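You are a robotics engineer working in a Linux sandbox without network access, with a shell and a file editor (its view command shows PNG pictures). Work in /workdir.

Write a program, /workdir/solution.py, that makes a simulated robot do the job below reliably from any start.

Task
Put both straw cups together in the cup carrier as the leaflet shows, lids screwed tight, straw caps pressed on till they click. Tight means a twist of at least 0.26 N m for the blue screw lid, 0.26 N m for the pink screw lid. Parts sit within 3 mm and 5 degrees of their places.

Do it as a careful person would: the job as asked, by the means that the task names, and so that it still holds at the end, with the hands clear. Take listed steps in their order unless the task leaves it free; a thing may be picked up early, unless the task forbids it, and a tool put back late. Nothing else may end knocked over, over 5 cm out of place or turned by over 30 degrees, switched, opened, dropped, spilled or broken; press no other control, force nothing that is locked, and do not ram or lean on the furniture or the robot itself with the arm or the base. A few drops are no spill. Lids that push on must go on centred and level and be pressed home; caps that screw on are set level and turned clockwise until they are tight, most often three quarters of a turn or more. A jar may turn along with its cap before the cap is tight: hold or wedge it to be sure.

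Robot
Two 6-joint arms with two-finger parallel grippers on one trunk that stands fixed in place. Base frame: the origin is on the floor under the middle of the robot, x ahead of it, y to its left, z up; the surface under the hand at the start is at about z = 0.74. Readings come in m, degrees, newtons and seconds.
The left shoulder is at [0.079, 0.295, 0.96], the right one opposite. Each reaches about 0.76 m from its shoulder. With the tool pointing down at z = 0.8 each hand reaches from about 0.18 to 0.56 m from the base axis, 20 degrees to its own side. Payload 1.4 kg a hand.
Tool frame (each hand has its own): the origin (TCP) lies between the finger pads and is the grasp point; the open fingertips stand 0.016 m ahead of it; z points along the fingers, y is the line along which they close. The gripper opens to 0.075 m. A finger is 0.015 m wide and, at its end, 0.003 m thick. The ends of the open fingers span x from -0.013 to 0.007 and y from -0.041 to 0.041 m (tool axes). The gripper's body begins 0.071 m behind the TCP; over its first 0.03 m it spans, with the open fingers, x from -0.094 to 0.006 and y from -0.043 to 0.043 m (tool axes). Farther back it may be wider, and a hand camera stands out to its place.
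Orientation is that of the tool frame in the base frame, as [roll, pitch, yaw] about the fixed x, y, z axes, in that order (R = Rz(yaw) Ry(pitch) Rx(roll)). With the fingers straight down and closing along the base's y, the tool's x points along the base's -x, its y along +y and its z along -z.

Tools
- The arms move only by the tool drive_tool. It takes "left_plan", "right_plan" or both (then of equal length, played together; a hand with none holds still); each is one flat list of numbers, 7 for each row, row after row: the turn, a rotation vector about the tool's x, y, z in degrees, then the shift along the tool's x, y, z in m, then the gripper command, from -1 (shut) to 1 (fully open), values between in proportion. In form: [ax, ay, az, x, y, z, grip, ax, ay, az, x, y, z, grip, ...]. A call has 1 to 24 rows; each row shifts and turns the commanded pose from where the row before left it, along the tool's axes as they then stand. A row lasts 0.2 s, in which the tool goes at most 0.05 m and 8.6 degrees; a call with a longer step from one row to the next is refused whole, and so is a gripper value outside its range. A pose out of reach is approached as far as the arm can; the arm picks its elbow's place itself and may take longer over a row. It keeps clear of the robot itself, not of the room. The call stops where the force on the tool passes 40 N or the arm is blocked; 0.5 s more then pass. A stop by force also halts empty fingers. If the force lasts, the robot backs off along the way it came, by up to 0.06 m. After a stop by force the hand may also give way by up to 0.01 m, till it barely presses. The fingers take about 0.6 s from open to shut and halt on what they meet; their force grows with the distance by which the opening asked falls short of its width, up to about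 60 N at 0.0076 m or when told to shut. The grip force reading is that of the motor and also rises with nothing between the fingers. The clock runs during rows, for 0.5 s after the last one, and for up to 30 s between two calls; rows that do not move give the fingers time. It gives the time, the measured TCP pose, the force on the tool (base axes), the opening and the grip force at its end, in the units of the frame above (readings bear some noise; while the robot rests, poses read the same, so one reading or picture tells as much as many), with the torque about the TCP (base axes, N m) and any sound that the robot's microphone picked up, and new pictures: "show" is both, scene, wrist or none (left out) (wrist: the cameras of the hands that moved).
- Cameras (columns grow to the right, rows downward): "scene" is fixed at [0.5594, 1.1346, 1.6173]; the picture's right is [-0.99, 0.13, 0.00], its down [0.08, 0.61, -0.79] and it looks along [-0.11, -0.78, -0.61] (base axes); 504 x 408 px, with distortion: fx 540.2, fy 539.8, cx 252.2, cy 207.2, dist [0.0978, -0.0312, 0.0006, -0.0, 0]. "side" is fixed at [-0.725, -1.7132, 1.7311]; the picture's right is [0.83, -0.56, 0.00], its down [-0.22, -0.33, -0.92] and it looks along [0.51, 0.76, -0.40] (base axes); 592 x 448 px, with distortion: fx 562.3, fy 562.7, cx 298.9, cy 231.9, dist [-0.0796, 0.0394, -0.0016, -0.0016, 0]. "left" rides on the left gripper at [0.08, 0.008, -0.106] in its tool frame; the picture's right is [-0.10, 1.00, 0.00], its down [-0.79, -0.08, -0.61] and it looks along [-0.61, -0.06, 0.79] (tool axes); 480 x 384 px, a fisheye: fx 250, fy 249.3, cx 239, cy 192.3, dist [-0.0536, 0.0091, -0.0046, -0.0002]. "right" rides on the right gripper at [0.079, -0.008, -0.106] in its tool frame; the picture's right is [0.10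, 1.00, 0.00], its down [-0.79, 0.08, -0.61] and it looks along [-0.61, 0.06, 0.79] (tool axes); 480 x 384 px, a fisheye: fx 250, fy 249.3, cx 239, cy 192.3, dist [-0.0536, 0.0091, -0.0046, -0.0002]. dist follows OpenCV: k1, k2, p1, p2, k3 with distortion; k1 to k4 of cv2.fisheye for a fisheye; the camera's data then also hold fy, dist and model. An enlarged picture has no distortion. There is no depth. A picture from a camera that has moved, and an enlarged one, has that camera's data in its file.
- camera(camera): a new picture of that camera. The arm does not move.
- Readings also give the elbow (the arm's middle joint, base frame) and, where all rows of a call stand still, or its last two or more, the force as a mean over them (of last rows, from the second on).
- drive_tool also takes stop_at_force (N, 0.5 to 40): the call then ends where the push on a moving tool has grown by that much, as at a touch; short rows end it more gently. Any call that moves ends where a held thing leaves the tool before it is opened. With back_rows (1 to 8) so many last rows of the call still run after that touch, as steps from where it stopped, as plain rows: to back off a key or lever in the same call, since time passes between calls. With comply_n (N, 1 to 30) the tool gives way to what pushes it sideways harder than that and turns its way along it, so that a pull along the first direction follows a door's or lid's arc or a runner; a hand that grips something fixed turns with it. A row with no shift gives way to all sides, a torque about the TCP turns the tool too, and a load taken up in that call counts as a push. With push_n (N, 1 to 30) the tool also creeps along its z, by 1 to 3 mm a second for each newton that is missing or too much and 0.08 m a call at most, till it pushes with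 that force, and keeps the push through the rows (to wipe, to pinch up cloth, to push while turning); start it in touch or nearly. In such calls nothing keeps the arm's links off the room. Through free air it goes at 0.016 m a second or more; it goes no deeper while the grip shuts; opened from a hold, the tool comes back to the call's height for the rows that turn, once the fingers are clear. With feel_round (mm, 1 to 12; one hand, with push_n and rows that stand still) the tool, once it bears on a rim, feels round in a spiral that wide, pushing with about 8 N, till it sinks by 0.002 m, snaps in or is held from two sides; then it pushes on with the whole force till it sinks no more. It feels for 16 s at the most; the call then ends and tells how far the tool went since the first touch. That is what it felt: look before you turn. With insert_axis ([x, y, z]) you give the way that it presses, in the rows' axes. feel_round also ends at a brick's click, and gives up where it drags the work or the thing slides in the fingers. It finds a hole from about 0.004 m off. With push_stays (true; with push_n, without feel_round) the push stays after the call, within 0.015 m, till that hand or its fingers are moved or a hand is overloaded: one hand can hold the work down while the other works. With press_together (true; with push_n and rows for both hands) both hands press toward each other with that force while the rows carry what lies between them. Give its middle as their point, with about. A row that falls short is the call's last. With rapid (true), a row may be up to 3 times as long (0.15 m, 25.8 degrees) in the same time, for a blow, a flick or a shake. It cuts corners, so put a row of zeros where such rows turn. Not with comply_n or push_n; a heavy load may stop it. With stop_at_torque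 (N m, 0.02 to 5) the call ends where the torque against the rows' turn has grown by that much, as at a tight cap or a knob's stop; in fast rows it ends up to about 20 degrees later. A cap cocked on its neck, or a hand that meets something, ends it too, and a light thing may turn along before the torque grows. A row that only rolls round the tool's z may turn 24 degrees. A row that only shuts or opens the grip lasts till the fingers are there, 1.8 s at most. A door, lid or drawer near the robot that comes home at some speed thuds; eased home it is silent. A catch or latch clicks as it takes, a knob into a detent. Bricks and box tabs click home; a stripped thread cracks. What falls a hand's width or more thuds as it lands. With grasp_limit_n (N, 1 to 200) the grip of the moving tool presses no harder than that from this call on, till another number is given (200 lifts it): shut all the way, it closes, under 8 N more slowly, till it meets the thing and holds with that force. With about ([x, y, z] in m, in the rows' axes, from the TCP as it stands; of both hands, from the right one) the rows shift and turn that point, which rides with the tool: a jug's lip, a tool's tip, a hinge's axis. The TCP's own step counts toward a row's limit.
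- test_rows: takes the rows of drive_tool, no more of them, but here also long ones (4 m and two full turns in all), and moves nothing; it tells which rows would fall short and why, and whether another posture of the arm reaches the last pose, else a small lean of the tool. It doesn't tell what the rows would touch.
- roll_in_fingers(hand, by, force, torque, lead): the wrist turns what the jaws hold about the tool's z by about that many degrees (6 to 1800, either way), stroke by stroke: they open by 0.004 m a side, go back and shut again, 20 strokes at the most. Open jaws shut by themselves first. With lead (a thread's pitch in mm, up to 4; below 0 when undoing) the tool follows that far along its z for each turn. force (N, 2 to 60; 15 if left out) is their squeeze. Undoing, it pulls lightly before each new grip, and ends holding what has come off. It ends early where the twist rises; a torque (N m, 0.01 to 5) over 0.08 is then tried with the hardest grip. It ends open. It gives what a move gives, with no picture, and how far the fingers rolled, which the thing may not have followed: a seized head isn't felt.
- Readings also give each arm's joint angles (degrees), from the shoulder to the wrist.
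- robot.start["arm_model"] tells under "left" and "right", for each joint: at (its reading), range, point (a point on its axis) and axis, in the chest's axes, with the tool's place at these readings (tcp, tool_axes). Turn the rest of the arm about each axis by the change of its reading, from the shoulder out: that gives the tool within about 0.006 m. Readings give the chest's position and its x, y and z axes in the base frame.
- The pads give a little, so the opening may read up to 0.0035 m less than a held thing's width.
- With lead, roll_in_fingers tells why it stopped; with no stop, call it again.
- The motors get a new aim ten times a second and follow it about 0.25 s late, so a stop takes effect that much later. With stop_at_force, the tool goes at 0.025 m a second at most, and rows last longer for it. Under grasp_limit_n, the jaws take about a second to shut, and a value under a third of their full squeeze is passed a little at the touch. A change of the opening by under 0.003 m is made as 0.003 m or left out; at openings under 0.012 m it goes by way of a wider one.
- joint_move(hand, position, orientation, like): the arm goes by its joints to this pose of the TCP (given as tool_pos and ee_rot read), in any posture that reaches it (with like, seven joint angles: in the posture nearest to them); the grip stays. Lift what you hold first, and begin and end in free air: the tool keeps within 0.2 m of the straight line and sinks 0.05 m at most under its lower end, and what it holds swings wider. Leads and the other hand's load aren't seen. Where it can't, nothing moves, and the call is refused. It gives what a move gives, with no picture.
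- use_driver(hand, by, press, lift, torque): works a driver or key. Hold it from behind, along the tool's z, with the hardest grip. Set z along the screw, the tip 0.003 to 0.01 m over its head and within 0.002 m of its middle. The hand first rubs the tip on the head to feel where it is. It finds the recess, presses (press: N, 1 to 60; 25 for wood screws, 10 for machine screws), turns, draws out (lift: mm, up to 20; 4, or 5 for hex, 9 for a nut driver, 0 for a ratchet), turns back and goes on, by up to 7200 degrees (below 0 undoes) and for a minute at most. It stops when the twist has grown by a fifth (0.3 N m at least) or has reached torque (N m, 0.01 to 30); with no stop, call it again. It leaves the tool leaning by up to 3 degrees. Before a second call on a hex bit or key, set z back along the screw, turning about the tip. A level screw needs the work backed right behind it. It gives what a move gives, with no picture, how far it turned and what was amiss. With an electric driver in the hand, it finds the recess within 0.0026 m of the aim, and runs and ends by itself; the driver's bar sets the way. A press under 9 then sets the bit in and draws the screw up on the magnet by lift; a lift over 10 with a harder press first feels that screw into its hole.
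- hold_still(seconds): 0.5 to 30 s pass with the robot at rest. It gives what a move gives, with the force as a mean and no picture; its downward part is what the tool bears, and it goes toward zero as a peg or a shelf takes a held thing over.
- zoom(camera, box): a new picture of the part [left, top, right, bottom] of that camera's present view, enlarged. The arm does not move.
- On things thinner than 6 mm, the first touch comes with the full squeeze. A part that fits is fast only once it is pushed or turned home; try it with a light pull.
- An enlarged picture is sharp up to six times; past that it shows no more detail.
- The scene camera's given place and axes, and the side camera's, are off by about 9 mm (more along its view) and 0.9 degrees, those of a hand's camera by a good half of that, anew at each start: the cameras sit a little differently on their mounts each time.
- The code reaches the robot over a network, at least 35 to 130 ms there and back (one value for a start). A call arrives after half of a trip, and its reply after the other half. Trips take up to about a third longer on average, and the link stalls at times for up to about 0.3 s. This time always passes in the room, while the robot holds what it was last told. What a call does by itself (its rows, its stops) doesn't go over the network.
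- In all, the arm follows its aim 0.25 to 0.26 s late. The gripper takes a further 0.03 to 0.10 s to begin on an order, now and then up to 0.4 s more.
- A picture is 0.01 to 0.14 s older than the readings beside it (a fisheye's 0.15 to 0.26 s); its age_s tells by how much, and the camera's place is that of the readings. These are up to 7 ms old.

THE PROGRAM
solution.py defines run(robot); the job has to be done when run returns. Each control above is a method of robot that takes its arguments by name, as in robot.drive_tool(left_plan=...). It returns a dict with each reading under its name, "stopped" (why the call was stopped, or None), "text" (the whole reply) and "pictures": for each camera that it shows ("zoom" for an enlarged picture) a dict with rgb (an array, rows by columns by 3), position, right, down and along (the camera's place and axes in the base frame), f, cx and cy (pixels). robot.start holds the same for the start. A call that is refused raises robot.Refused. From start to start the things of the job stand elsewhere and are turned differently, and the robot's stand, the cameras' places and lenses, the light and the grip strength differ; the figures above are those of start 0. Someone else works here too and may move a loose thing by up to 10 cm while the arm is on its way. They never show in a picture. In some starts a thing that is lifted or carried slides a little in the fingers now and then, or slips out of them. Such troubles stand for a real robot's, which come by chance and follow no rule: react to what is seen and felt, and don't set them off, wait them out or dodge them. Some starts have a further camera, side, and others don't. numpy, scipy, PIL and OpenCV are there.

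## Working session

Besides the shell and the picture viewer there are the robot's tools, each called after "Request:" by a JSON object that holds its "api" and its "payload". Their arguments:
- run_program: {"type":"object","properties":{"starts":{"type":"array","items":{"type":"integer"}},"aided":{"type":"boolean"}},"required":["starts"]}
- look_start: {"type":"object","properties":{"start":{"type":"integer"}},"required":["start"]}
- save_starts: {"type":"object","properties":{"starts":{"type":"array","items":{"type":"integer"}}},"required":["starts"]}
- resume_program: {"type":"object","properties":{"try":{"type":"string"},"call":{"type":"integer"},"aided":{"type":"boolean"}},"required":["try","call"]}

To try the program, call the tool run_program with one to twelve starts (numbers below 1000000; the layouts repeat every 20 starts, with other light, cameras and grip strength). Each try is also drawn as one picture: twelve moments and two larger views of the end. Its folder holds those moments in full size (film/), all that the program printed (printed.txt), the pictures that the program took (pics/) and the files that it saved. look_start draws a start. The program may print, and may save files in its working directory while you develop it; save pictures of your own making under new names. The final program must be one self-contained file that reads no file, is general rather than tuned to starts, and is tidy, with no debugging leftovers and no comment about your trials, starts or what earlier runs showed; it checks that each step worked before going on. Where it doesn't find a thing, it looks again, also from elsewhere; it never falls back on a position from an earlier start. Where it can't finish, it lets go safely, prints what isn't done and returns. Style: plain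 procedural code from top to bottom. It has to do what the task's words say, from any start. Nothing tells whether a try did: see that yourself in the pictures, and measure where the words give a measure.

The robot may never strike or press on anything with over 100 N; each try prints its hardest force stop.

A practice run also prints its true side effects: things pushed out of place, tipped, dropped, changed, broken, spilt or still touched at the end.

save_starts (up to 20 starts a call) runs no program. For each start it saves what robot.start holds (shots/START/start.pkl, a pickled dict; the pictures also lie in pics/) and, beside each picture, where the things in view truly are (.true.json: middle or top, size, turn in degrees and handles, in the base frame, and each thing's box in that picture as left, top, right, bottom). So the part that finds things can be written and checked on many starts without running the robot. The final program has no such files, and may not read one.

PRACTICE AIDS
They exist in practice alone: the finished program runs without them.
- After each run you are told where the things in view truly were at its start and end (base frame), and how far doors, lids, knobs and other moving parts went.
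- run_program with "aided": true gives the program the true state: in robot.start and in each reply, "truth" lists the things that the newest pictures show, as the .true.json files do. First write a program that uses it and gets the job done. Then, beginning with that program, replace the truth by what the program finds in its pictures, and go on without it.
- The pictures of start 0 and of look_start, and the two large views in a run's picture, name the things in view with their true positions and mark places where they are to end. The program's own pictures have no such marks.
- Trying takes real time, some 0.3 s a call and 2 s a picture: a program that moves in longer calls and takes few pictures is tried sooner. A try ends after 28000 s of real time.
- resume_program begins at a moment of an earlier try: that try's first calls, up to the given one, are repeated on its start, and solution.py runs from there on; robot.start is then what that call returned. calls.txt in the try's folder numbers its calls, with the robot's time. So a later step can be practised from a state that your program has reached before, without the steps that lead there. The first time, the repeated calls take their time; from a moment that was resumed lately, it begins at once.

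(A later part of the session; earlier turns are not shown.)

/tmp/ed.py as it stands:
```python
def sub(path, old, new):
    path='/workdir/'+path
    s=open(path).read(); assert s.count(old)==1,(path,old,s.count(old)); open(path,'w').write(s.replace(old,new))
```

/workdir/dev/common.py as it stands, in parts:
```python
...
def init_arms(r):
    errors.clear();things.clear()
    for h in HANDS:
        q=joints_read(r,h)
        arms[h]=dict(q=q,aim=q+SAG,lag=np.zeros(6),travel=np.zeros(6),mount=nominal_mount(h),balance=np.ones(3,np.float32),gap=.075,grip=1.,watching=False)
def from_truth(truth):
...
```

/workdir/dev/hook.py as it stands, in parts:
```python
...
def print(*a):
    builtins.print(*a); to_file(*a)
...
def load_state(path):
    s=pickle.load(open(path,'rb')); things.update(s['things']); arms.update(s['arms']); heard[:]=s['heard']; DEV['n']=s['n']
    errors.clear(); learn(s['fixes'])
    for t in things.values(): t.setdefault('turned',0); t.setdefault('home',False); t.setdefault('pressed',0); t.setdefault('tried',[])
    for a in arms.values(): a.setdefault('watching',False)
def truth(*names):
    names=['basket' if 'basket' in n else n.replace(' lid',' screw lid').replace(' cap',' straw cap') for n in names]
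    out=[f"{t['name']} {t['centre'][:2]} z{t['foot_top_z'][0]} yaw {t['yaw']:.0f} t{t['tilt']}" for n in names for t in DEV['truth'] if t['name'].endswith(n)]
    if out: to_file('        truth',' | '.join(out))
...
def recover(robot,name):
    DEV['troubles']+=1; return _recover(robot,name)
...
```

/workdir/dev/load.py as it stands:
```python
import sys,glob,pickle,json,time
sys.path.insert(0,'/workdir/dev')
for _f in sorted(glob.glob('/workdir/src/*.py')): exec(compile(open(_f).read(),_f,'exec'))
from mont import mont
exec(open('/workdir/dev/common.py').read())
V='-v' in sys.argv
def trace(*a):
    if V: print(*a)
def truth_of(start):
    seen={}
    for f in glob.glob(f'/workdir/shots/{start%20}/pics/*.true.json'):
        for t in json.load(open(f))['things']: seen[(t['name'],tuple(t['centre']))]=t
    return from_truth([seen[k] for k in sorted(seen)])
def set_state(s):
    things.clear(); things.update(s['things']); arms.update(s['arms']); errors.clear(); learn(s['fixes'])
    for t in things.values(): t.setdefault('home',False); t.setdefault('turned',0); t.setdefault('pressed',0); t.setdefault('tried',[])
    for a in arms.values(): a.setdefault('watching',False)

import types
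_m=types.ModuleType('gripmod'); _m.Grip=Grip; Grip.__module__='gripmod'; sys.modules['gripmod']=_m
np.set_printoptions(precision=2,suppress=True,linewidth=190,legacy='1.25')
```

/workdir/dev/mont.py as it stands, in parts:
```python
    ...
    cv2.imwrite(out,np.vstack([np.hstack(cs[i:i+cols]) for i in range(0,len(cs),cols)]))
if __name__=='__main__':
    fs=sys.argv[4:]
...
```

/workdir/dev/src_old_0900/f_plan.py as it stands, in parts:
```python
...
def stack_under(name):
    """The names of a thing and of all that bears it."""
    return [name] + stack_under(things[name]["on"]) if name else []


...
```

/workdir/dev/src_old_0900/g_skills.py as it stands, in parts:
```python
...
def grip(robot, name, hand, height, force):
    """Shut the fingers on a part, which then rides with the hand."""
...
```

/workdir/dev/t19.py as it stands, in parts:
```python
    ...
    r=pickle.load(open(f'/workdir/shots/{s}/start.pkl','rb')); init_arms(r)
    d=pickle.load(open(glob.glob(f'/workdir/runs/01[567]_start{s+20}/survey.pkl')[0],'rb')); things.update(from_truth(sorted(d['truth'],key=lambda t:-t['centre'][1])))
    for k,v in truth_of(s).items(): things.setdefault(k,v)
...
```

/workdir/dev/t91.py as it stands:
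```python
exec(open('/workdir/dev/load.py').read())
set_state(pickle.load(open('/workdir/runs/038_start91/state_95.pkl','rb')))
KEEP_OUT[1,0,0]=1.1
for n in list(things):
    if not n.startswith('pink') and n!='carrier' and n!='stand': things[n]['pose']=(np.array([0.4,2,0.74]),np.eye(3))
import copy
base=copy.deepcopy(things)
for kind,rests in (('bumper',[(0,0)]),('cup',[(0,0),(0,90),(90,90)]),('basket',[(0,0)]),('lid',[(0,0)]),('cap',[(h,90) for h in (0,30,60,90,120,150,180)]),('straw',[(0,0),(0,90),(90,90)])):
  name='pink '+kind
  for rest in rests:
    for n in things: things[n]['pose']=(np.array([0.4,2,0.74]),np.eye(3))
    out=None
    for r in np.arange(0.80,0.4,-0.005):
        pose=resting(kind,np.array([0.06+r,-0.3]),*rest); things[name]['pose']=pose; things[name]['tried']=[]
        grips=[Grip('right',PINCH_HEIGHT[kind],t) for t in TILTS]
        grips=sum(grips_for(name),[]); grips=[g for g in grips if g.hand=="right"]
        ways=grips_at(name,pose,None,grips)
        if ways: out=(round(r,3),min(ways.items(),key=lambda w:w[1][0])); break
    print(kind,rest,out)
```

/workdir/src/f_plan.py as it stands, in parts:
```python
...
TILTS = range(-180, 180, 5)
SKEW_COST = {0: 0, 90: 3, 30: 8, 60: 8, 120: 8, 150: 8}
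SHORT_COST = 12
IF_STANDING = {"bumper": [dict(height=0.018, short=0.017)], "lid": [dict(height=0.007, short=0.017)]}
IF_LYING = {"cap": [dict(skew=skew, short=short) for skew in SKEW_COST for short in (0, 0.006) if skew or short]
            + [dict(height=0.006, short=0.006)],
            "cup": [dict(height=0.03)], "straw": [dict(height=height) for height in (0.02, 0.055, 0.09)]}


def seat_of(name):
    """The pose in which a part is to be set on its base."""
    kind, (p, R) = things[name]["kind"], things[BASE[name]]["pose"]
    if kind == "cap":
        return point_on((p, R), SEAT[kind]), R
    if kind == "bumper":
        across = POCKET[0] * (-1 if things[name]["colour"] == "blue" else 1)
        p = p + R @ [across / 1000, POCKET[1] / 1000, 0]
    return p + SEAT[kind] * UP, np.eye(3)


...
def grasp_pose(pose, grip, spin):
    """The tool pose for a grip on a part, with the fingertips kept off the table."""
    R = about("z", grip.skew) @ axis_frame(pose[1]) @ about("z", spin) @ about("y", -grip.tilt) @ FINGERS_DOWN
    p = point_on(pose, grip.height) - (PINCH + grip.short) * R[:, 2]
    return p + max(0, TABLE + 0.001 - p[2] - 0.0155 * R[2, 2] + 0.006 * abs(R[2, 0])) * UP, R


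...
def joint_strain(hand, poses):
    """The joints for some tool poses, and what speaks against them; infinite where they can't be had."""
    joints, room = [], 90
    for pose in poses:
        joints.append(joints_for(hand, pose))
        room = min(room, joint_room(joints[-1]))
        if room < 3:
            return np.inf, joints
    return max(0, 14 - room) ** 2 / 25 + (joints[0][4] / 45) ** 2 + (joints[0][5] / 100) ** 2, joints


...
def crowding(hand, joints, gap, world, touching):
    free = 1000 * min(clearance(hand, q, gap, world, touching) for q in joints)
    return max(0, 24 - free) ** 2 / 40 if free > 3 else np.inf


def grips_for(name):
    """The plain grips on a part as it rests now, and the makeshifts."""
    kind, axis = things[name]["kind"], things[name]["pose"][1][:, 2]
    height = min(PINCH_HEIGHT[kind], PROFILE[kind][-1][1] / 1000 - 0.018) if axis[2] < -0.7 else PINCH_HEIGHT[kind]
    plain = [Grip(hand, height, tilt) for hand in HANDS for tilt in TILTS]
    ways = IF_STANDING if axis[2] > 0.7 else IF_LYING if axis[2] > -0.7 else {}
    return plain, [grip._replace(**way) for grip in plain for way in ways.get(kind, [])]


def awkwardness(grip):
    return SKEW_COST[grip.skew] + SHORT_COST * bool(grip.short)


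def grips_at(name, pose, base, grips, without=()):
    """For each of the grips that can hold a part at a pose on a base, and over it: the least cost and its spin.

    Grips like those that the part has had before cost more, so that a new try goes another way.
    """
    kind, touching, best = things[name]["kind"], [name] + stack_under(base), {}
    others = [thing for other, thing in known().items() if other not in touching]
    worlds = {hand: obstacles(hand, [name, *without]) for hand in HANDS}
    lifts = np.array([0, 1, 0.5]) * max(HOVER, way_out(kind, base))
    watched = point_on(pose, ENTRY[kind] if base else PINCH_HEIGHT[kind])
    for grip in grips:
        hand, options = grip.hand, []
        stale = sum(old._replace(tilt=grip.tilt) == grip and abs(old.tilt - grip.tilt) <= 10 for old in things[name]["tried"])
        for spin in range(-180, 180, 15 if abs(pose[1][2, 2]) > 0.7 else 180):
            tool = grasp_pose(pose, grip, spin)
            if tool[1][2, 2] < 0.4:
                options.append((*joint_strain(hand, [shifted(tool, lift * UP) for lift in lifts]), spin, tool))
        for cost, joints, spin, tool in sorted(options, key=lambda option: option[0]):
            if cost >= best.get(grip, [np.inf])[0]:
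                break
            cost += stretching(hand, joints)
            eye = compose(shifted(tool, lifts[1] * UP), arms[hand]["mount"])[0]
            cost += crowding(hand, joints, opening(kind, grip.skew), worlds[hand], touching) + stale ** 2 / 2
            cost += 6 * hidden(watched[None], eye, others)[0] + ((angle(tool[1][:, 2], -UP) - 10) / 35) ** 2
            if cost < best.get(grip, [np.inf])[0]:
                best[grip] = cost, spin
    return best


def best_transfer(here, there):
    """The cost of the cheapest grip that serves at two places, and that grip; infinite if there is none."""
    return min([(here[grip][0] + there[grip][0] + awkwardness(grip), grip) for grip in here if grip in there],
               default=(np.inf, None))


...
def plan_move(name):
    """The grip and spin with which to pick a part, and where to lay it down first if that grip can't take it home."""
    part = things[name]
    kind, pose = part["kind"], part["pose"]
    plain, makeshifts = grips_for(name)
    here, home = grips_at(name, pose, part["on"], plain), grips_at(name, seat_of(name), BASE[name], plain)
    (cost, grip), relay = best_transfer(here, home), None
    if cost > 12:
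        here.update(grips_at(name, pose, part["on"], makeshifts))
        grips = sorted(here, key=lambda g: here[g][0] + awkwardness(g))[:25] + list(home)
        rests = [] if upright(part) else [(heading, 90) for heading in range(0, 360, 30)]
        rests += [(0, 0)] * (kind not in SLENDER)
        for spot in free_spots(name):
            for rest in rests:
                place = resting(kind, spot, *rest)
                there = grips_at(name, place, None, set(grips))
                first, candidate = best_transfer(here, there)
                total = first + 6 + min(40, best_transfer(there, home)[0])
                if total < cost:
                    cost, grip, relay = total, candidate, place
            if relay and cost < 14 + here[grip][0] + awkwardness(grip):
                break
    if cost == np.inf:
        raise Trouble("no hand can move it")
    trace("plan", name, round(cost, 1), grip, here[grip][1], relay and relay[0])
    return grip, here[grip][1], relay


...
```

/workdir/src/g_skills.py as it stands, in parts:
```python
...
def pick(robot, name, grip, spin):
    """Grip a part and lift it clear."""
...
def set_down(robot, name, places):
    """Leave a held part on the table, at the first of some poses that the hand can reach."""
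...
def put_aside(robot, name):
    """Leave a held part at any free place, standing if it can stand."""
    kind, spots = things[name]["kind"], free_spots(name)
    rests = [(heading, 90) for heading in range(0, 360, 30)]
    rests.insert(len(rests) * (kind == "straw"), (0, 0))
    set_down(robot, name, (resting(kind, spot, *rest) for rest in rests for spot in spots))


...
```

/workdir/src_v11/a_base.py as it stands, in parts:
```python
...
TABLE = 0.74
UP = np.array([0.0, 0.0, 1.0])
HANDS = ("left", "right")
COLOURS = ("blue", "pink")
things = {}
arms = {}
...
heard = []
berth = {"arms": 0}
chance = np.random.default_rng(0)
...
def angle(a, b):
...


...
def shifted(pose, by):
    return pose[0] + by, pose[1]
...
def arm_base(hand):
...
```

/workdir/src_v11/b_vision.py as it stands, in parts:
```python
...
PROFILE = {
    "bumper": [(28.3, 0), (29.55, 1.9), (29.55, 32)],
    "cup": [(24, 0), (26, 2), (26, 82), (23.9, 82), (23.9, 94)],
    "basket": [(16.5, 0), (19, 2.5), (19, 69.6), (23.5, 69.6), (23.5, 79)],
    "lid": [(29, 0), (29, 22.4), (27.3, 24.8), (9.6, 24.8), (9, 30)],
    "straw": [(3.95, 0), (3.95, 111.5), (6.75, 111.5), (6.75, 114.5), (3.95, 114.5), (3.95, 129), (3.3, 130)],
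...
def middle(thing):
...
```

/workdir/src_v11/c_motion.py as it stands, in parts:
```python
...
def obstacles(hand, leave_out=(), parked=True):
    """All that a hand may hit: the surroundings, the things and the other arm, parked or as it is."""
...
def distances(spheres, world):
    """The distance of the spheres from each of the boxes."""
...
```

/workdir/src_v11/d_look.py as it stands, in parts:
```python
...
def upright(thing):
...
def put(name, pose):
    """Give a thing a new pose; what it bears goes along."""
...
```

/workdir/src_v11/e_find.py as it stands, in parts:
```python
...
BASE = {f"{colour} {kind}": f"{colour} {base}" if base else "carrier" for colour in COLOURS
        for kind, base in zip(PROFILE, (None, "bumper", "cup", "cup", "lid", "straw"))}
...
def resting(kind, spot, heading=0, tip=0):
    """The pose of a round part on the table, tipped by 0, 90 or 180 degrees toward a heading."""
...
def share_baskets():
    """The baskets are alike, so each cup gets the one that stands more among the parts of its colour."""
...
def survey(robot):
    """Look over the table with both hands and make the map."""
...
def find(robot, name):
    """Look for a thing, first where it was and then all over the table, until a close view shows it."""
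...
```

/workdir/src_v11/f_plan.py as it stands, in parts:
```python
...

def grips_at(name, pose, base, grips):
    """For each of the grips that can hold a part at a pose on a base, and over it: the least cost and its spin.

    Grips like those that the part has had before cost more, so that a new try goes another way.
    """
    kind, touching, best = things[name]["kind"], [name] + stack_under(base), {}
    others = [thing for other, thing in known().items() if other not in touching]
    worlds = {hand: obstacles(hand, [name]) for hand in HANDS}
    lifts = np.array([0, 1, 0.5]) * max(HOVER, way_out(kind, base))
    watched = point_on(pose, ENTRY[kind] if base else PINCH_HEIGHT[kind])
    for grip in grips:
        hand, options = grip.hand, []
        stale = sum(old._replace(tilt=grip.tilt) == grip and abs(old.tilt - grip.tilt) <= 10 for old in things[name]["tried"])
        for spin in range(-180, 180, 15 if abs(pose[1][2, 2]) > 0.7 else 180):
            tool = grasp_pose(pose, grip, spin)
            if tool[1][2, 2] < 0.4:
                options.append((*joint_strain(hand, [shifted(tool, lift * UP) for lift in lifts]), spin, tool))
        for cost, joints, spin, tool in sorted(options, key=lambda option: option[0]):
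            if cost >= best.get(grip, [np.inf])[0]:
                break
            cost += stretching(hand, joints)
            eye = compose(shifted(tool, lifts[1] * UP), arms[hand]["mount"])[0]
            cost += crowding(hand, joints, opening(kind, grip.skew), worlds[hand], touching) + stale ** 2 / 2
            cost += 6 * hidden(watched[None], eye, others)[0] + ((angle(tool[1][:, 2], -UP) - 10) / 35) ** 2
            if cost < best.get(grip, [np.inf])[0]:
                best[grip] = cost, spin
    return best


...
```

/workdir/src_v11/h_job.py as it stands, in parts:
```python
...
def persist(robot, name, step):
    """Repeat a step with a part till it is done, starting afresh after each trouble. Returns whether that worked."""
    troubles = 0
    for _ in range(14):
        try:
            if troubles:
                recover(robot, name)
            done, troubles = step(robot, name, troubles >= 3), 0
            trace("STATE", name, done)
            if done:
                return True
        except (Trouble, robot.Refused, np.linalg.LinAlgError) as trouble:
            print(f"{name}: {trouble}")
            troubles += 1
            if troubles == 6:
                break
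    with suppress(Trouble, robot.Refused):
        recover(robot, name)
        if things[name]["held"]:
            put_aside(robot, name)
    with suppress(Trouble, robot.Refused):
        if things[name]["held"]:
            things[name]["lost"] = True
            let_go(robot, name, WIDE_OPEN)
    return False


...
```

```bash
cd /workdir; export OMP_NUM_THREADS=1 OPENBLAS_NUM_THREADS=1; python3 - <<'EOF'
exec(open('/tmp/ed.py').read())
s=open('/workdir/src/f_plan.py').read()
a=s.index('SKEW_COST = {'); b=s.index('\n\ndef seat_of')
s=s[:a]+'''IF_STANDING = {"bumper": [dict(height=0.018, short=0.017)], "lid": [dict(height=0.007, short=0.017)]}
IF_LYING = {"cap": [dict(skew=skew, short=short) for skew in range(0, 180, 30) for short in (0, 0.006) if skew or short]
            + [dict(height=0.006, short=0.006)],
            "cup": [dict(height=0.03)] + [dict(height=0.045, skew=skew) for skew in (-20, 20)],
            "straw": [dict(height=height) for height in (0.02, 0.055, 0.09)] + [dict(height=0.065, skew=skew) for skew in (-35, 35)]}
'''+s[b:]
s=s.replace('''    return SKEW_COST[grip.skew] + SHORT_COST * bool(grip.short)
''','''    return (3 if grip.skew == 90 else 8 * bool(grip.skew)) + 12 * bool(grip.short)
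''')
open('/workdir/src/f_plan.py','w').write(s)
EOF
sed -i "s/for kind,rests in .*/for kind,rests in (('cup',[(h,90) for h in (30,60,75,90,105,120,150,180)]),('straw',[(h,90) for h in (30,60,75,90,105,120,150,180)]),('basket',[(h,90) for h in (0,60,90,120,180)]),('lid',[(0,90),(90,90),(180,90),(0,180)]),('bumper',[(0,90),(90,90),(180,90),(0,180)])):/; s/np.arange(0.80,0.4,-0.005)/np.arange(0.76,0.4,-0.01)/" dev/t91.py; python3 dev/t91.py
```

```text
cup (30, 90) (0.7, (Grip(hand='right', height=0.045, tilt=145, skew=-20, short=0), (16.844268632288408, 0)))
cup (60, 90) (0.66, (Grip(hand='right', height=0.045, tilt=145, skew=-20, short=0), (18.13455294258589, 0)))
cup (75, 90) (0.62, (Grip(hand='right', height=0.045, tilt=145, skew=-20, short=0), (19.71418724512663, 0)))
cup (90, 90) (0.56, (Grip(hand='right', height=0.045, tilt=45, skew=20, short=0), (8.050044924356076, 0)))
cup (105, 90) (0.62, (Grip(hand='right', height=0.045, tilt=-35, skew=20, short=0), (26.999608382481338, -180)))
cup (120, 90) (0.66, (Grip(hand='right', height=0.045, tilt=-35, skew=20, short=0), (25.892215722614214, -180)))
cup (150, 90) (0.7, (Grip(hand='right', height=0.045, tilt=-35, skew=20, short=0), (23.49018188655084, -180)))
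cup (180, 90) (0.72, (Grip(hand='right', height=0.066, tilt=-35, skew=0, short=0), (17.268537048803594, -180)))
straw (30, 90) (0.69, (Grip(hand='right', height=0.02, tilt=135, skew=0, short=0), (14.373645656991595, 0)))
straw (60, 90) (0.66, (Grip(hand='right', height=0.065, tilt=135, skew=-35, short=0), (13.535994994761763, 0)))
straw (75, 90) (0.63, (Grip(hand='right', height=0.065, tilt=135, skew=-35, short=0), (8.420662778944047, 0)))
straw (90, 90) (0.61, (Grip(hand='right', height=0.065, tilt=-40, skew=35, short=0), (31.15046705465308, -180)))
straw (105, 90) (0.64, (Grip(hand='right', height=0.065, tilt=-40, skew=35, short=0), (17.60666326395451, -180)))
straw (120, 90) (0.66, (Grip(hand='right', height=0.065, tilt=-40, skew=35, short=0), (13.367916652850798, -180)))
straw (150, 90) (0.71, (Grip(hand='right', height=0.1262, tilt=-40, skew=0, short=0), (26.25209118843534, -180)))
straw (180, 90) (0.74, (Grip(hand='right', height=0.1262, tilt=-40, skew=0, short=0), (15.042177502360971, -180)))
basket (0, 90) (0.66, (Grip(hand='right', height=0.075, tilt=140, skew=0, short=0), (14.57450933757502, 0)))
basket (60, 90) (0.59, (Grip(hand='right', height=0.075, tilt=140, skew=0, short=0), (16.135662366011793, 0)))
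basket (90, 90) (0.51, (Grip(hand='right', height=0.075, tilt=105, skew=0, short=0), (3.3933198651370864, 0)))
basket (120, 90) (0.61, (Grip(hand='right', height=0.075, tilt=40, skew=0, short=0), (14.800717918462633, 0)))
basket (180, 90) (0.72, (Grip(hand='right', height=0.075, tilt=-35, skew=0, short=0), (7.693967448362779, -180)))
lid (0, 90) (0.7, (Grip(hand='right', height=0.012, tilt=145, skew=0, short=0), (11.535163316771635, 0)))
lid (90, 90) (0.51, (Grip(hand='right', height=0.012, tilt=100, skew=0, short=0), (4.269234713595504, 0)))
lid (180, 90) (0.7, (Grip(hand='right', height=0.012, tilt=-35, skew=0, short=0), (17.401507032560602, -180)))
lid (0, 180) (0.68, (Grip(hand='right', height=0.012, tilt=-130, skew=0, short=0), (9.1403587027099, 0)))
bumper (0, 90) (0.69, (Grip(hand='right', height=0.025, tilt=145, skew=0, short=0), (12.241619766141062, 0)))
bumper (90, 90) (0.51, (Grip(hand='right', height=0.025, tilt=100, skew=0, short=0), (4.392963806945485, 0)))
bumper (180, 90) (0.71, (Grip(hand='right', height=0.025, tilt=-35, skew=0, short=0), (14.159561080961545, -180)))
bumper (0, 180) (0.68, (Grip(hand='right', height=0.014000000000000002, tilt=-130, skew=0, short=0), (9.1403587027099, 0)))
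```

```bash
cd /workdir; export OMP_NUM_THREADS=1 OPENBLAS_NUM_THREADS=1; python3 - <<'EOF'
exec(open('/tmp/ed.py').read())
s=open('/workdir/src/f_plan.py').read()
a=s.index('IF_STANDING = {'); b=s.index('\n\ndef seat_of')
s=s[:a]+'''ASKEW = [dict(skew=-20), dict(skew=20)]
IF_STANDING = {"bumper": [dict(height=0.018, short=0.017)], "lid": [dict(height=0.007, short=0.017)]}
IF_LYING = {"bumper": ASKEW, "cup": [dict(height=0.03), *ASKEW], "basket": ASKEW, "lid": ASKEW,
            "straw": [dict(height=0.02), *(dict(height=0.06, skew=skew) for skew in (-35, 0, 35)), dict(height=0.09)],
            "cap": [*(dict(skew=skew, short=short) for skew in range(0, 180, 30) for short in (0, 0.006) if skew or short),
                    dict(height=0.006, short=0.006)]}
'''+s[b:]
open('/workdir/src/f_plan.py','w').write(s)
EOF
cat > dev/t93.py <<'EOF'
exec(open('/workdir/dev/load.py').read())
import copy
def layout(s):
    d=pickle.load(open(glob.glob(f'/workdir/runs/01[567]_start{s+20}/survey.pkl')[0],'rb'))
    T=from_truth(sorted(d['truth'],key=lambda t:-t['centre'][1]))
    for k,v in truth_of(s).items(): T.setdefault(k,v)
    return T
def any_grip(name,grips,without=()):
    part=things[name]
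    vert=lambda g: abs(angle(grasp_pose(part['pose'],g,0)[1][:,2],-UP)-38) if abs(part['pose'][1][2,2])>.7 else 0
    grips=sorted(grips,key=lambda g:(np.linalg.norm(arm_base(g.hand)-part['pose'][0]).round(2),vert(g)))
    for i in range(0,len(grips),12):
        if grips_at(name,part['pose'],part['on'],grips[i:i+12],without): return True
    return False
if __name__=='__main__':
  rng=np.random.default_rng(int(sys.argv[1])); names=[f'{c} {k}' for k in PROFILE for c in COLOURS]
  init_arms(pickle.load(open('/workdir/shots/0/start.pkl','rb'))); n=0
  for rep in range(3):
    for s in range(20):
        things.clear(); things.update(layout(s)); share_baskets()
        for name in names:
            part=things[name]; mover='stand' if part['on']=='stand' else name; old=things[mover]['pose']
            for _ in range(30):
                a=rng.uniform(0,6.283); d=rng.uniform(.05,.10); put(mover,shifted(old,d*np.array([np.cos(a),np.sin(a),0])))
                m=middle(things[mover]); rad={'stand':.06,'cap':.013}.get(things[mover]['kind'],.03)
                w=obstacles('left',[n_ for n_ in things if mover in stack_under(n_)])
                if distances(np.array([[*m[:2],TABLE+.008,rad]]),w).min()>0.008 and m[0]>.24: break
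            else: put(mover,old)
            plain,more=grips_for(name); n+=1
            if not any_grip(name,plain):
                m=middle(part); r=min(np.hypot(*(m-arm_base(h))[:2]) for h in HANDS)
                near=sorted([o for o,t in things.items() if o!=name and not t['on'] and t['kind']!='leaflet'],key=lambda o:np.linalg.norm(middle(things[o])-m))[:4]
                how='makeshift' if any_grip(name,more) else next((f'blocker {o}' for o in near if any_grip(name,plain+more,[x for x in things if o in stack_under(x)])),None)
                how=how or ('several' if any_grip(name,plain+more,list(things)) else 'REACH')
                print(s,name,m[:2],round(r,3),how,flush=True)
            if mover=='stand': put(mover,old)
            part.update(on=BASE[name],home=True); part['pose']=seat_of(name)
  print('n',n)
EOF
(timeout 560 python3 dev/t93.py 1 > /tmp/a1.txt 2>&1 & timeout 560 python3 dev/t93.py 2 > /tmp/a2.txt 2>&1; wait); cat /tmp/a1.txt /tmp/a2.txt
```

```text
1 blue lid [0.66 0.09] 0.64 makeshift
5 blue cap [ 0.58 -0.  ] 0.603 makeshift
5 pink cap [ 0.74 -0.27] 0.685 several
12 pink cap [ 0.62 -0.21] 0.565 makeshift
14 blue cap [ 0.55 -0.06] 0.551 makeshift
14 pink cap [ 0.53 -0.62] 0.566 makeshift
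7 blue cap [0.64 0.11] 0.611 makeshift
8 pink cap [ 0.66 -0.29] 0.602 makeshift
14 blue cap [0.62 0.02] 0.63 makeshift
14 pink cap [ 0.46 -0.63] 0.521 makeshift
3 blue cap [0.66 0.41] 0.607 makeshift
7 blue cap [0.64 0.11] 0.606 makeshift
10 pink lid [ 0.75 -0.13] 0.707 REACH
12 pink cap [ 0.66 -0.2 ] 0.609 makeshift
13 blue cap [0.57 0.  ] 0.595 makeshift
14 blue cap [ 0.57 -0.03] 0.573 makeshift
17 pink lid [ 0.75 -0.37] 0.693 makeshift
n 720
3 blue cap [0.64 0.34] 0.582 makeshift
5 blue cap [ 0.53 -0.08] 0.522 blocker carrier
12 blue cap [ 0.54 -0.09] 0.524 makeshift
12 pink cap [ 0.65 -0.19] 0.597 makeshift
13 blue cap [ 0.55 -0.01] 0.572 makeshift
14 blue cap [0.57 0.02] 0.585 makeshift
15 pink lid [ 0.71 -0.06] 0.689 makeshift
2 pink cap [ 0.62 -0.25] 0.558 makeshift
5 blue cap [ 0.58 -0.11] 0.557 makeshift
5 pink cap [ 0.75 -0.39] 0.697 REACH
7 blue cap [0.59 0.02] 0.602 makeshift
8 pink cap [ 0.68 -0.34] 0.617 makeshift
10 pink lid [ 0.74 -0.1 ] 0.712 REACH
12 pink cap [ 0.59 -0.29] 0.533 makeshift
14 blue cap [ 0.58 -0.01] 0.598 makeshift
18 blue cap [0.52 0.12] 0.493 makeshift
5 blue cap [0.6 0. ] 0.617 makeshift
5 pink cap [ 0.75 -0.26] 0.691 several
8 pink cap [ 0.67 -0.28] 0.615 makeshift
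10 pink lid [ 0.73 -0.15] 0.684 makeshift
14 blue cap [ 0.54 -0.02] 0.553 makeshift
17 pink lid [ 0.75 -0.27] 0.69 several
n 720
```

```bash
cd /workdir; export OMP_NUM_THREADS=1 OPENBLAS_NUM_THREADS=1; python3 - <<'EOF'
exec(open('/tmp/ed.py').read())
sub('src/f_plan.py','def grips_at(name, pose, base, grips, without=()):','def grips_at(name, pose, base, grips):')
sub('src/f_plan.py','obstacles(hand, [name, *without])','obstacles(hand, [name])')
sub('src/a_base.py','berth = {"arms": 0}','berth = {"arms": 0, "waived": 0}')
sub('src/f_plan.py','''        if room < 3:
''','''        if room < max(0, 3 - berth["waived"]):
''')
sub('src/f_plan.py','if free > 3 else np.inf','if free > 3 - berth["waived"] else np.inf')
sub('src/f_plan.py','''    if cost == np.inf:
        raise''','''    if cost == np.inf:
        berth["waived"] += 2
        raise''')
sub('src/f_plan.py','''    """The grip and spin with which to pick a part, and where to lay it down first if that grip can't take it home."""
''','''    """The grip and spin with which to pick a part, and where to lay it down first if that grip can't take it home.

    Where there is none, the next plan may go a little closer to things and to the joints' limits.
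    """
''')
sub('src/h_job.py','''    troubles = 0
    for _ in range(14):''','''    troubles = berth["waived"] = 0
    for _ in range(14):''')
s=open('/workdir/dev/t93.py').read()
s=s.replace(",grips[i:i+12],without)",",grips[i:i+12])")
a=s.index("                near=sorted"); b=s.index("                print(s,name")
s=s[:a]+"""                how=None
                for w_ in (0,2,4,6,8,10):
                    berth['waived']=w_
                    if any_grip(name,plain+more): how=w_; break
                berth['waived']=0
                if how==0: pass
                else: """+s[b+16:]
open('/workdir/dev/t93.py','w').write(s)
EOF
(timeout 560 python3 dev/t93.py 1 > /tmp/a1.txt 2>&1 & timeout 560 python3 dev/t93.py 2 > /tmp/a2.txt 2>&1; wait); cat /tmp/a1.txt /tmp/a2.txt; tail -20 dev/hook.py; cat dev/e18.py; cat dev/mk.sh; sed -n 50,60p runs/038_start91/calls.txt | cut -c1-120
```

```text
5 pink cap [ 0.74 -0.27] 0.685 None
10 pink lid [ 0.75 -0.13] 0.707 10
n 720
5 blue cap [ 0.53 -0.08] 0.522 2
5 pink cap [ 0.75 -0.39] 0.697 4
10 pink lid [ 0.74 -0.1 ] 0.712 10
5 pink cap [ 0.75 -0.26] 0.691 None
17 pink lid [ 0.75 -0.27] 0.69 8
n 720
        robot=Spy(robot)
        try: f(robot)
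        finally:
            pickle.dump(DEV['log'],open('log.pkl','wb')); trace('real',round(time.time()-DEV['t0']))
    return run
def go_on(robot,path,first):
    load_state(path); names=[f'{c} {k}' for k in PROFILE for c in COLOURS]
    for name in names[names.index(first[0]):names.index(first[-1])+1]:
        if 'bumper' in name or things[BASE[name]].get('home'): persist(robot,name,advance)
        for other in names[:names.index(name)]:
            if not things[other]['home']: persist(robot,other,advance)
_recover=recover
def recover(robot,name):
    DEV['troubles']+=1; return _recover(robot,name)
def resumed(robot,paths,first):
    pic=list(robot.start['pictures'].values())[-1]
    def far(path):
        s=pickle.load(open(path,'rb'))
        return min(np.linalg.norm(compose(tool_at(h,s['arms'][h]['q']),nominal_mount(h))[0]-pic['position']) for h in HANDS)
    path=min(paths,key=far); print('from',path,round(far(path),4)); go_on(robot,path,first)
_persist=persist
def persist(robot,name,step):
    if 'basket' in name: raise Trouble('dev stop')
    return _persist(robot,name,step)
DEV['limit']=420
#!/bin/bash
# dev build: mk.sh [experiment]
cd /workdir; cat src/*.py dev/hook.py $1 > solution.py; echo "run = guarded(run)" >> solution.py; python3 -m py_compile solution.py
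50 89.8 s drive_tool
51 92.2 s drive_tool
52 92.3 s camera
53 92.4 s zoom
54 96.5 s drive_tool
55 96.5 s camera
56 96.6 s zoom
57 103.3 s drive_tool
58 104.9 s drive_tool
59 122.7 s drive_tool
60 127.2 s drive_tool
```

```bash
cd /workdir; cat > dev/e21.py <<'EOF'
def far_test(robot,name,hand,way,spot,rests):
    part=things[name]
    if not upright(part): find(robot,name)
    grips=[g._replace(**way) for g in grips_for(name)[0] if g.hand==hand]
    here=grips_at(name,part['pose'],None,grips); opts=[]
    for rest in rests:
        place=resting(part['kind'],np.array(spot),*rest); c,g=best_transfer(here,grips_at(name,place,None,list(here)))
        opts.append((c,len(opts),g,place))
    c,_,g,place=min(opts); print('TEST',name,c,g)
    if g is None: return
    pick(robot,name,g,here[g][1]); truth(name); set_down(robot,name,[place]); truth(name); part['tried']=[]
    def step(robot,name,stuck):
        if part['held']: put_aside(robot,name); return True
        if part['lost'] or not upright(part): find(robot,name)
        truth(name); g,s,relay=plan_move(name); pick(robot,name,g,s); truth(name)
        print('   in hand',part['in_hand'][0],arms[g.hand]['gap'])
        set_down(robot,name,[relay]) if relay else put_aside(robot,name)
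        truth(name); return True
    print('RESULT',name,persist(robot,name,step))
def run(robot):
    s=pickle.load(open('/workdir/runs/038_start91/view_056.pkl','rb'))[0]; pickle.dump(s,open('s0.pkl','wb')); load_state('s0.pkl')
    print('RESULT',persist(robot,'pink bumper',advance))
    for args in (('blue lid','left',dict(height=0.007,short=0.017),(0.748,0.33),[(0,0)]),
                 ('blue cap','left',dict(short=0.006),(0.738,0.36),[(0,90),(180,90)]),
                 ('pink cap','right',dict(short=0.006,skew=90),(0.735,-0.38),[(83,90),(-97,90)])):
        try: far_test(robot,*args)
        except Trouble as t:
            print('TROUBLE',t); recover(robot,args[0])
            if things[args[0]]['held']: put_aside(robot,args[0])
EOF
dev/mk.sh dev/e21.py
```

```text
(no output)
```

Request:
{"api": "resume_program", "payload": {"try": "038_start91", "call": 56, "aided": true}}

```text
start 91: the program ran to its end; ended at 289 s after 142 calls; force stops 0; side effects: none; picture: runs/039_start91/film.png
truly, at the start (base frame, m): cup carrier middle [0.453, 0.005, 0.748], turned -4.0 degrees; blue bumper middle [0.714, 0.285, 0.756], turned -110.0 degrees; blue cup middle [0.659, 0.086, 0.787], turned -158.0 degrees; fruit basket middle [0.445, 0.117, 0.779], turned 87.0 degrees; blue straw middle [0.672, -0.027, 0.81], turned -14.0 degrees; pink bumper middle [0.679, -0.263, 0.756], turned 103.0 degrees; pink cup middle [0.495, -0.137, 0.787], turned -60.0 degrees; fruit basket middle [0.562, -0.272, 0.779], turned 103.0 degrees; pink straw middle [0.657, -0.085, 0.81], turned -14.0 degrees; blue screw lid middle [0.579, 0.205, 0.755], turned 157.0 degrees; blue straw cap middle [0.592, 0.089, 0.749], turned 154.0 degrees; pink screw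 lid middle [0.385, -0.33, 0.755], turned -68.0 degrees; pink straw cap middle [0.459, -0.268, 0.749], turned 12.0 degrees; straw stand middle [0.664, -0.056, 0.76], turned -104.0 degrees
truly, at the end (base frame, m): cup carrier middle [0.454, 0.005, 0.748], turned -4.0 degrees; blue bumper middle [0.402, 0.01, 0.761], turned -141.0 degrees; blue cup middle [0.659, 0.086, 0.787], turned -158.0 degrees; fruit basket middle [0.445, 0.117, 0.779], turned 87.0 degrees; blue straw middle [0.672, -0.027, 0.81], turned -14.0 degrees; pink bumper middle [0.507, 0.005, 0.761], turned 120.0 degrees; pink cup middle [0.495, -0.137, 0.787], turned -60.0 degrees; fruit basket middle [0.562, -0.272, 0.779], turned 103.0 degrees; pink straw middle [0.657, -0.085, 0.81], turned -14.0 degrees; blue screw lid middle [0.34, -0.147, 0.755], turned 111.0 degrees; blue straw cap middle [0.592, 0.089, 0.749], turned 154.0 degrees; pink screw lid middle [0.385, -0.33, 0.755], turned -68.0 degrees; pink straw cap middle [0.288, 0.278, 0.749], turned 150.0 degrees
RESULT True
TEST blue lid 34.60369539500608 Grip(hand='left', height=0.007, tilt=50, skew=0, short=0.017)
   in hand [0.   0.   0.03] 0.0552
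RESULT blue lid True
TEST blue cap inf None
TEST pink cap 41.70025275961778 Grip(hand='right', height=0.015, tilt=140, skew=90, short=0.006)
   in hand [-0.    0.01  0.01] 0.0236
RESULT pink cap True
```

```bash
cd /workdir; grep -v "look\| cand \|nudge" runs/039_start91/trace.txt | cut -c1-200; python3 - <<'EOF'
import pickle,numpy as np
L=pickle.load(open('/workdir/runs/039_start91/log.pkl','rb'))
for n,name,r,aim in L:
    if name=='drive_tool':
        for h in ('left','right'):
            if r[h+'_tool_pos'][0]>0.69 and r[h+'_tool_pos'][2]<0.80: print(n,h,r[h+'_tool_pos'],r[h+'_ft_force'],r[h+'_finger_gap'],r[h+'_joint angles'][3])
EOF
```

```text
[59 98s] plan pink bumper 40.7 Grip(hand='right', height=0.018, tilt=55, skew=0, short=0.017) 15 [0.32 0.18 0.74]
[70 114s]    in hand pink bumper 0.63 [127] 0 -25
[78 126s] STATE pink bumper False
        truth pink bumper [0.314, 0.182] z0.74 yaw 150 t0
[78 126s] plan pink bumper 0.4 Grip(hand='right', height=0.025, tilt=25, skew=0, short=0) 60 None
[89 139s]    in hand pink bumper 0.69 [232] 0 -25
[92 144s]    in hand pink bumper 0.69 [182] 0 -25
[92 144s] align pink bumper [-2.62 -7.28 20.55] 0.8 in hand [ 0.28  0.55 10.39]
        truth cup carrier [0.453, 0.005] z0.74 yaw -4 t0 | pink bumper [0.509, 0.0] z0.777 yaw 119 t0
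[97 148s] align pink bumper [-0.09  1.2   4.43] 0.1 in hand [ 0.28  0.55 10.39]
        truth cup carrier [0.453, 0.005] z0.74 yaw -4 t0 | pink bumper [0.507, 0.006] z0.76 yaw 120 t1
[102 152s] align pink bumper [-0.52 -0.32  6.72] 0.6 in hand [ 0.28  0.55 10.39]
        truth cup carrier [0.453, 0.005] z0.74 yaw -4 t0 | pink bumper [0.508, 0.004] z0.762 yaw 120 t1
[105 154s] entering pink bumper [-1.13 -1.7  -5.14] [ 1.3  0.  -0.3]
        truth cup carrier [0.453, 0.005] z0.74 yaw -4 t0 | pink bumper [0.506, 0.003] z0.75 yaw 120 t3
[106 155s] down pink bumper [ 2.83  1.55 -0.38] [ 4.   3.7 -1.8]
[110 158s] STATE pink bumper False
        truth pink bumper [0.507, 0.005] z0.745 yaw 120 t0
[110 158s] settled? pink bumper [ 0.75  1.03 -0.6 ] 1.2 1.2
[110 158s] STATE pink bumper True
        truth pink bumper [0.507, 0.005] z0.745 yaw 120 t0
RESULT True
TEST blue lid 34.60369539500608 Grip(hand='left', height=0.007, tilt=50, skew=0, short=0.017)
[123 177s]    in hand blue lid 0.78 [146] 0 0
        truth blue screw lid [0.577, 0.204] z0.77 yaw 156 t0
        truth blue screw lid [0.736, 0.338] z0.74 yaw 171 t0
        truth blue screw lid [0.736, 0.338] z0.74 yaw 171 t0
[130 188s] plan blue lid 62.3 Grip(hand='left', height=0.007, tilt=50, skew=0, short=0.017) 0 [ 0.35 -0.15  0.74]
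[141 205s]    in hand blue lid 0.84 [137] 0 0
        truth blue screw lid [0.738, 0.337] z0.774 yaw 171 t1
   in hand [0.   0.   0.03] 0.0552
        truth blue screw lid [0.34, -0.147] z0.74 yaw 111 t0
[149 220s] STATE blue lid True
        truth blue screw lid [0.34, -0.147] z0.74 yaw 111 t0
RESULT blue lid True
TEST blue cap inf None
TEST pink cap 41.70025275961778 Grip(hand='right', height=0.015, tilt=140, skew=90, short=0.006)
[167 246s]    in hand pink cap 0.63 [60] -0.005 0
        truth pink straw cap [0.464, -0.265] z0.771 yaw -1 t89
        truth pink straw cap [0.725, -0.374] z0.74 yaw 80 t89
        truth pink straw cap [0.725, -0.374] z0.74 yaw 80 t89
[177 260s] plan pink cap 48.5 Grip(hand='right', height=0.015, tilt=140, skew=90, short=0.006) 0 [0.28 0.28 0.75]
[190 276s]    in hand pink cap 0.37 [52] -0.005 0
        truth pink straw cap [0.723, -0.377] z0.769 yaw 81 t89
   in hand [-0.    0.01  0.01] 0.0236
        truth pink straw cap [0.288, 0.278] z0.74 yaw 150 t89
[198 289s] STATE pink cap True
        truth pink straw cap [0.288, 0.278] z0.74 yaw 150 t89
RESULT pink cap True
[198 289s] real 462
63 right [0.7333, -0.2787, 0.7658] [-7.6, 0.1, 2.1] 0.0752 49.0
65 right [0.7412, -0.2756, 0.7727] [-6.9, -0.6, 1.8] 0.0752 48.1
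66 right [0.7385, -0.2772, 0.7705] [-4.6, 0.2, 1.2] 0.0752 47.9
67 right [0.7387, -0.2773, 0.7706] [-2.9, 0.5, 1.1] 0.0512 47.9
68 right [0.7366, -0.2764, 0.7949] [3.2, -0.4, -3.0] 0.0512 47.8
124 left [0.7203, 0.3439, 0.7745] [-7.5, -1.1, 1.4] 0.056 42.0
126 left [0.7285, 0.3393, 0.7525] [-4.8, -0.7, 1.8] 0.056 37.5
127 left [0.7283, 0.3391, 0.7515] [0.5, -0.3, 0.4] 0.072 37.2
128 left [0.7321, 0.3373, 0.7871] [-1.2, 0.2, -1.6] 0.072 33.9
131 left [0.725, 0.3385, 0.7878] [1.3, 0.0, -2.2] 0.0748 36.8
134 left [0.731, 0.3414, 0.7599] [1.2, -0.6, 1.0] 0.0748 34.6
136 left [0.7253, 0.3415, 0.7486] [-5.2, -0.4, 1.9] 0.0748 38.3
137 left [0.7273, 0.3413, 0.7496] [-2.5, 0.3, 0.9] 0.0748 35.7
138 left [0.7269, 0.3411, 0.7496] [-2.4, -0.9, -0.3] 0.0552 36.2
139 left [0.7281, 0.3408, 0.7839] [4.6, -0.6, -0.9] 0.0552 37.4
168 right [0.7274, -0.376, 0.7891] [-6.4, 2.5, 0.9] 0.0236 48.5
170 right [0.718, -0.3684, 0.756] [-2.9, -0.5, 2.8] 0.0236 51.3
171 right [0.7171, -0.3681, 0.7534] [-3.2, -0.8, 1.6] 0.0376 52.0
172 right [0.7137, -0.3636, 0.7862] [14.6, -2.5, -4.2] 0.0376 52.2
178 right [0.7136, -0.3695, 0.7969] [-7.1, 1.2, 1.6] 0.0448 52.8
181 right [0.7191, -0.3742, 0.7875] [-6.9, 1.3, 1.2] 0.0448 51.3
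182 right [0.7182, -0.375, 0.7554] [-6.9, 0.5, 2.3] 0.0448 50.8
184 right [0.722, -0.3747, 0.7572] [-8.1, 0.8, 1.3] 0.0448 49.5
185 right [0.7204, -0.3738, 0.7569] [2.8, -0.4, -0.8] 0.0448 49.6
186 right [0.7195, -0.374, 0.7528] [-6.1, 0.7, 2.1] 0.0448 50.6
187 right [0.7197, -0.3735, 0.7532] [0.5, 0.0, 0.9] 0.0236 50.7
188 right [0.7191, -0.3729, 0.7834] [3.1, -0.3, -1.2] 0.0236 51.1
```

View /workdir/runs/039_start91/film.png

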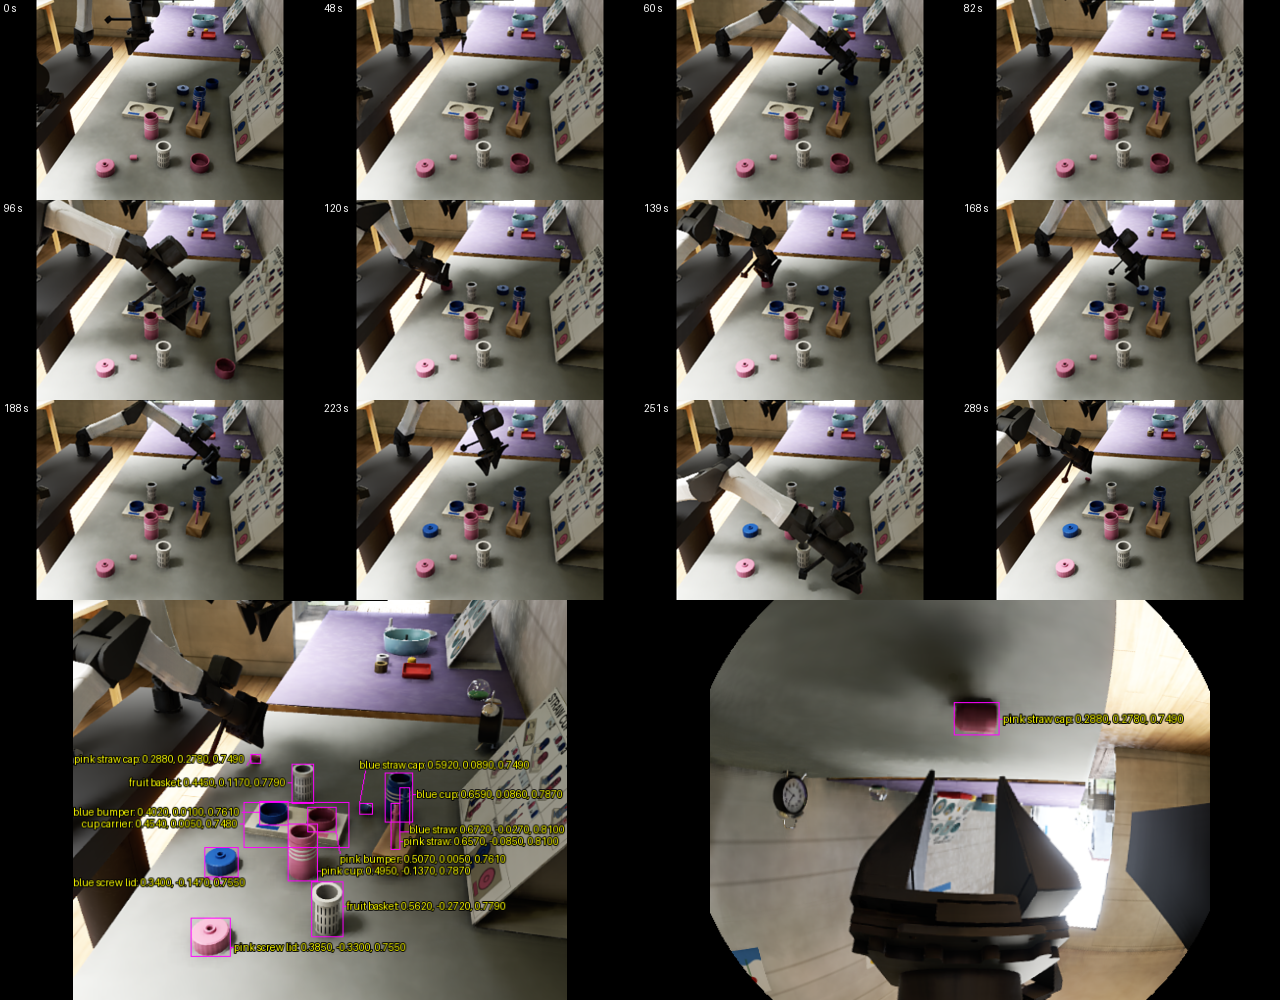

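```bash
cd /workdir; export OMP_NUM_THREADS=1 OPENBLAS_NUM_THREADS=1; cat dev/mockall.sh; timeout 560 dev/mockall.sh 2>&1 | tail -45 | cut -c1-200; cat dev/final.sh
```

```text
#!/bin/bash
cd /workdir; export OMP_NUM_THREADS=1 OPENBLAS_NUM_THREADS=1
one(){ echo "L$1 $(python3 dev/mock.py $1 2>&1 | grep -v " True " | sed 's/ *stand by//' | uniq | tr '\n' ' ' | cut -c1-330)"; }
export -f one; echo ${@:-$(seq 0 19)} | tr ' ' '\n' | xargs -P2 -I{} bash -c 'one {}'
L1 Both cups are together. T 674 elbow (47, 'pink lid') cpu 32 
L0 Both cups are together. T 760 elbow (47, 'blue basket') cpu 35 
L2 Both cups are together. T 731 elbow (47, 'pink lid') cpu 31 
L3 Both cups are together. T 802 elbow (46, 'blue cap') cpu 38 
L4 Both cups are together. T 650 elbow (49, 'blue cup') cpu 31 
L5 Both cups are together. T 724 elbow (44, 'blue cap') cpu 32 
L6 Both cups are together. T 703 elbow (50, 'blue lid') cpu 30 
L7 Both cups are together. T 697 elbow (44, 'blue cap') cpu 34 
L8 Both cups are together. T 664 elbow (43, 'pink cap') cpu 31 
L9 Both cups are together. T 645 elbow (46, 'pink basket') cpu 29 
L10 Both cups are together. T 666 elbow (46, 'pink lid') cpu 28 
L11 Both cups are together. T 715 elbow (40, 'pink cap') cpu 31 
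L12 Both cups are together. T 730 elbow (47, 'blue basket') cpu 32 
L13 Both cups are together. T 687 elbow (43, 'pink straw') cpu 30 
L14 Both cups are together. T 684 elbow (43, 'blue cap') cpu 33 
L15 Both cups are together. T 724 elbow (47, 'pink cup') cpu 31 
L16 Both cups are together. T 708 elbow (42, 'blue lid') cpu 29 
L17 Both cups are together. T 681 elbow (46, 'blue straw') cpu 32 
L18 Both cups are together. T 633 elbow (46, 'pink cap') cpu 28 
L19 Both cups are together. T 671 elbow (42, 'blue lid') cpu 29 
#!/bin/bash
cd /workdir; python3 - <<'P'
import glob,re
s=''.join(open(f).read() for f in sorted(glob.glob('src/*.py')))
s=re.sub(r'\n *if [^\n]*:\n *trace\([^\n]*(?=\n {4}\S)','',s) if False else s
s=''.join(l for l in s.splitlines(True) if not l.lstrip().startswith('trace(') and not l.rstrip().endswith('# dev'))
open('solution.py','w').write(s.rstrip('\n')+'\n')
P
python3 -m py_compile solution.py; python3 -m pyflakes solution.py 2>/dev/null; wc solution.py
```

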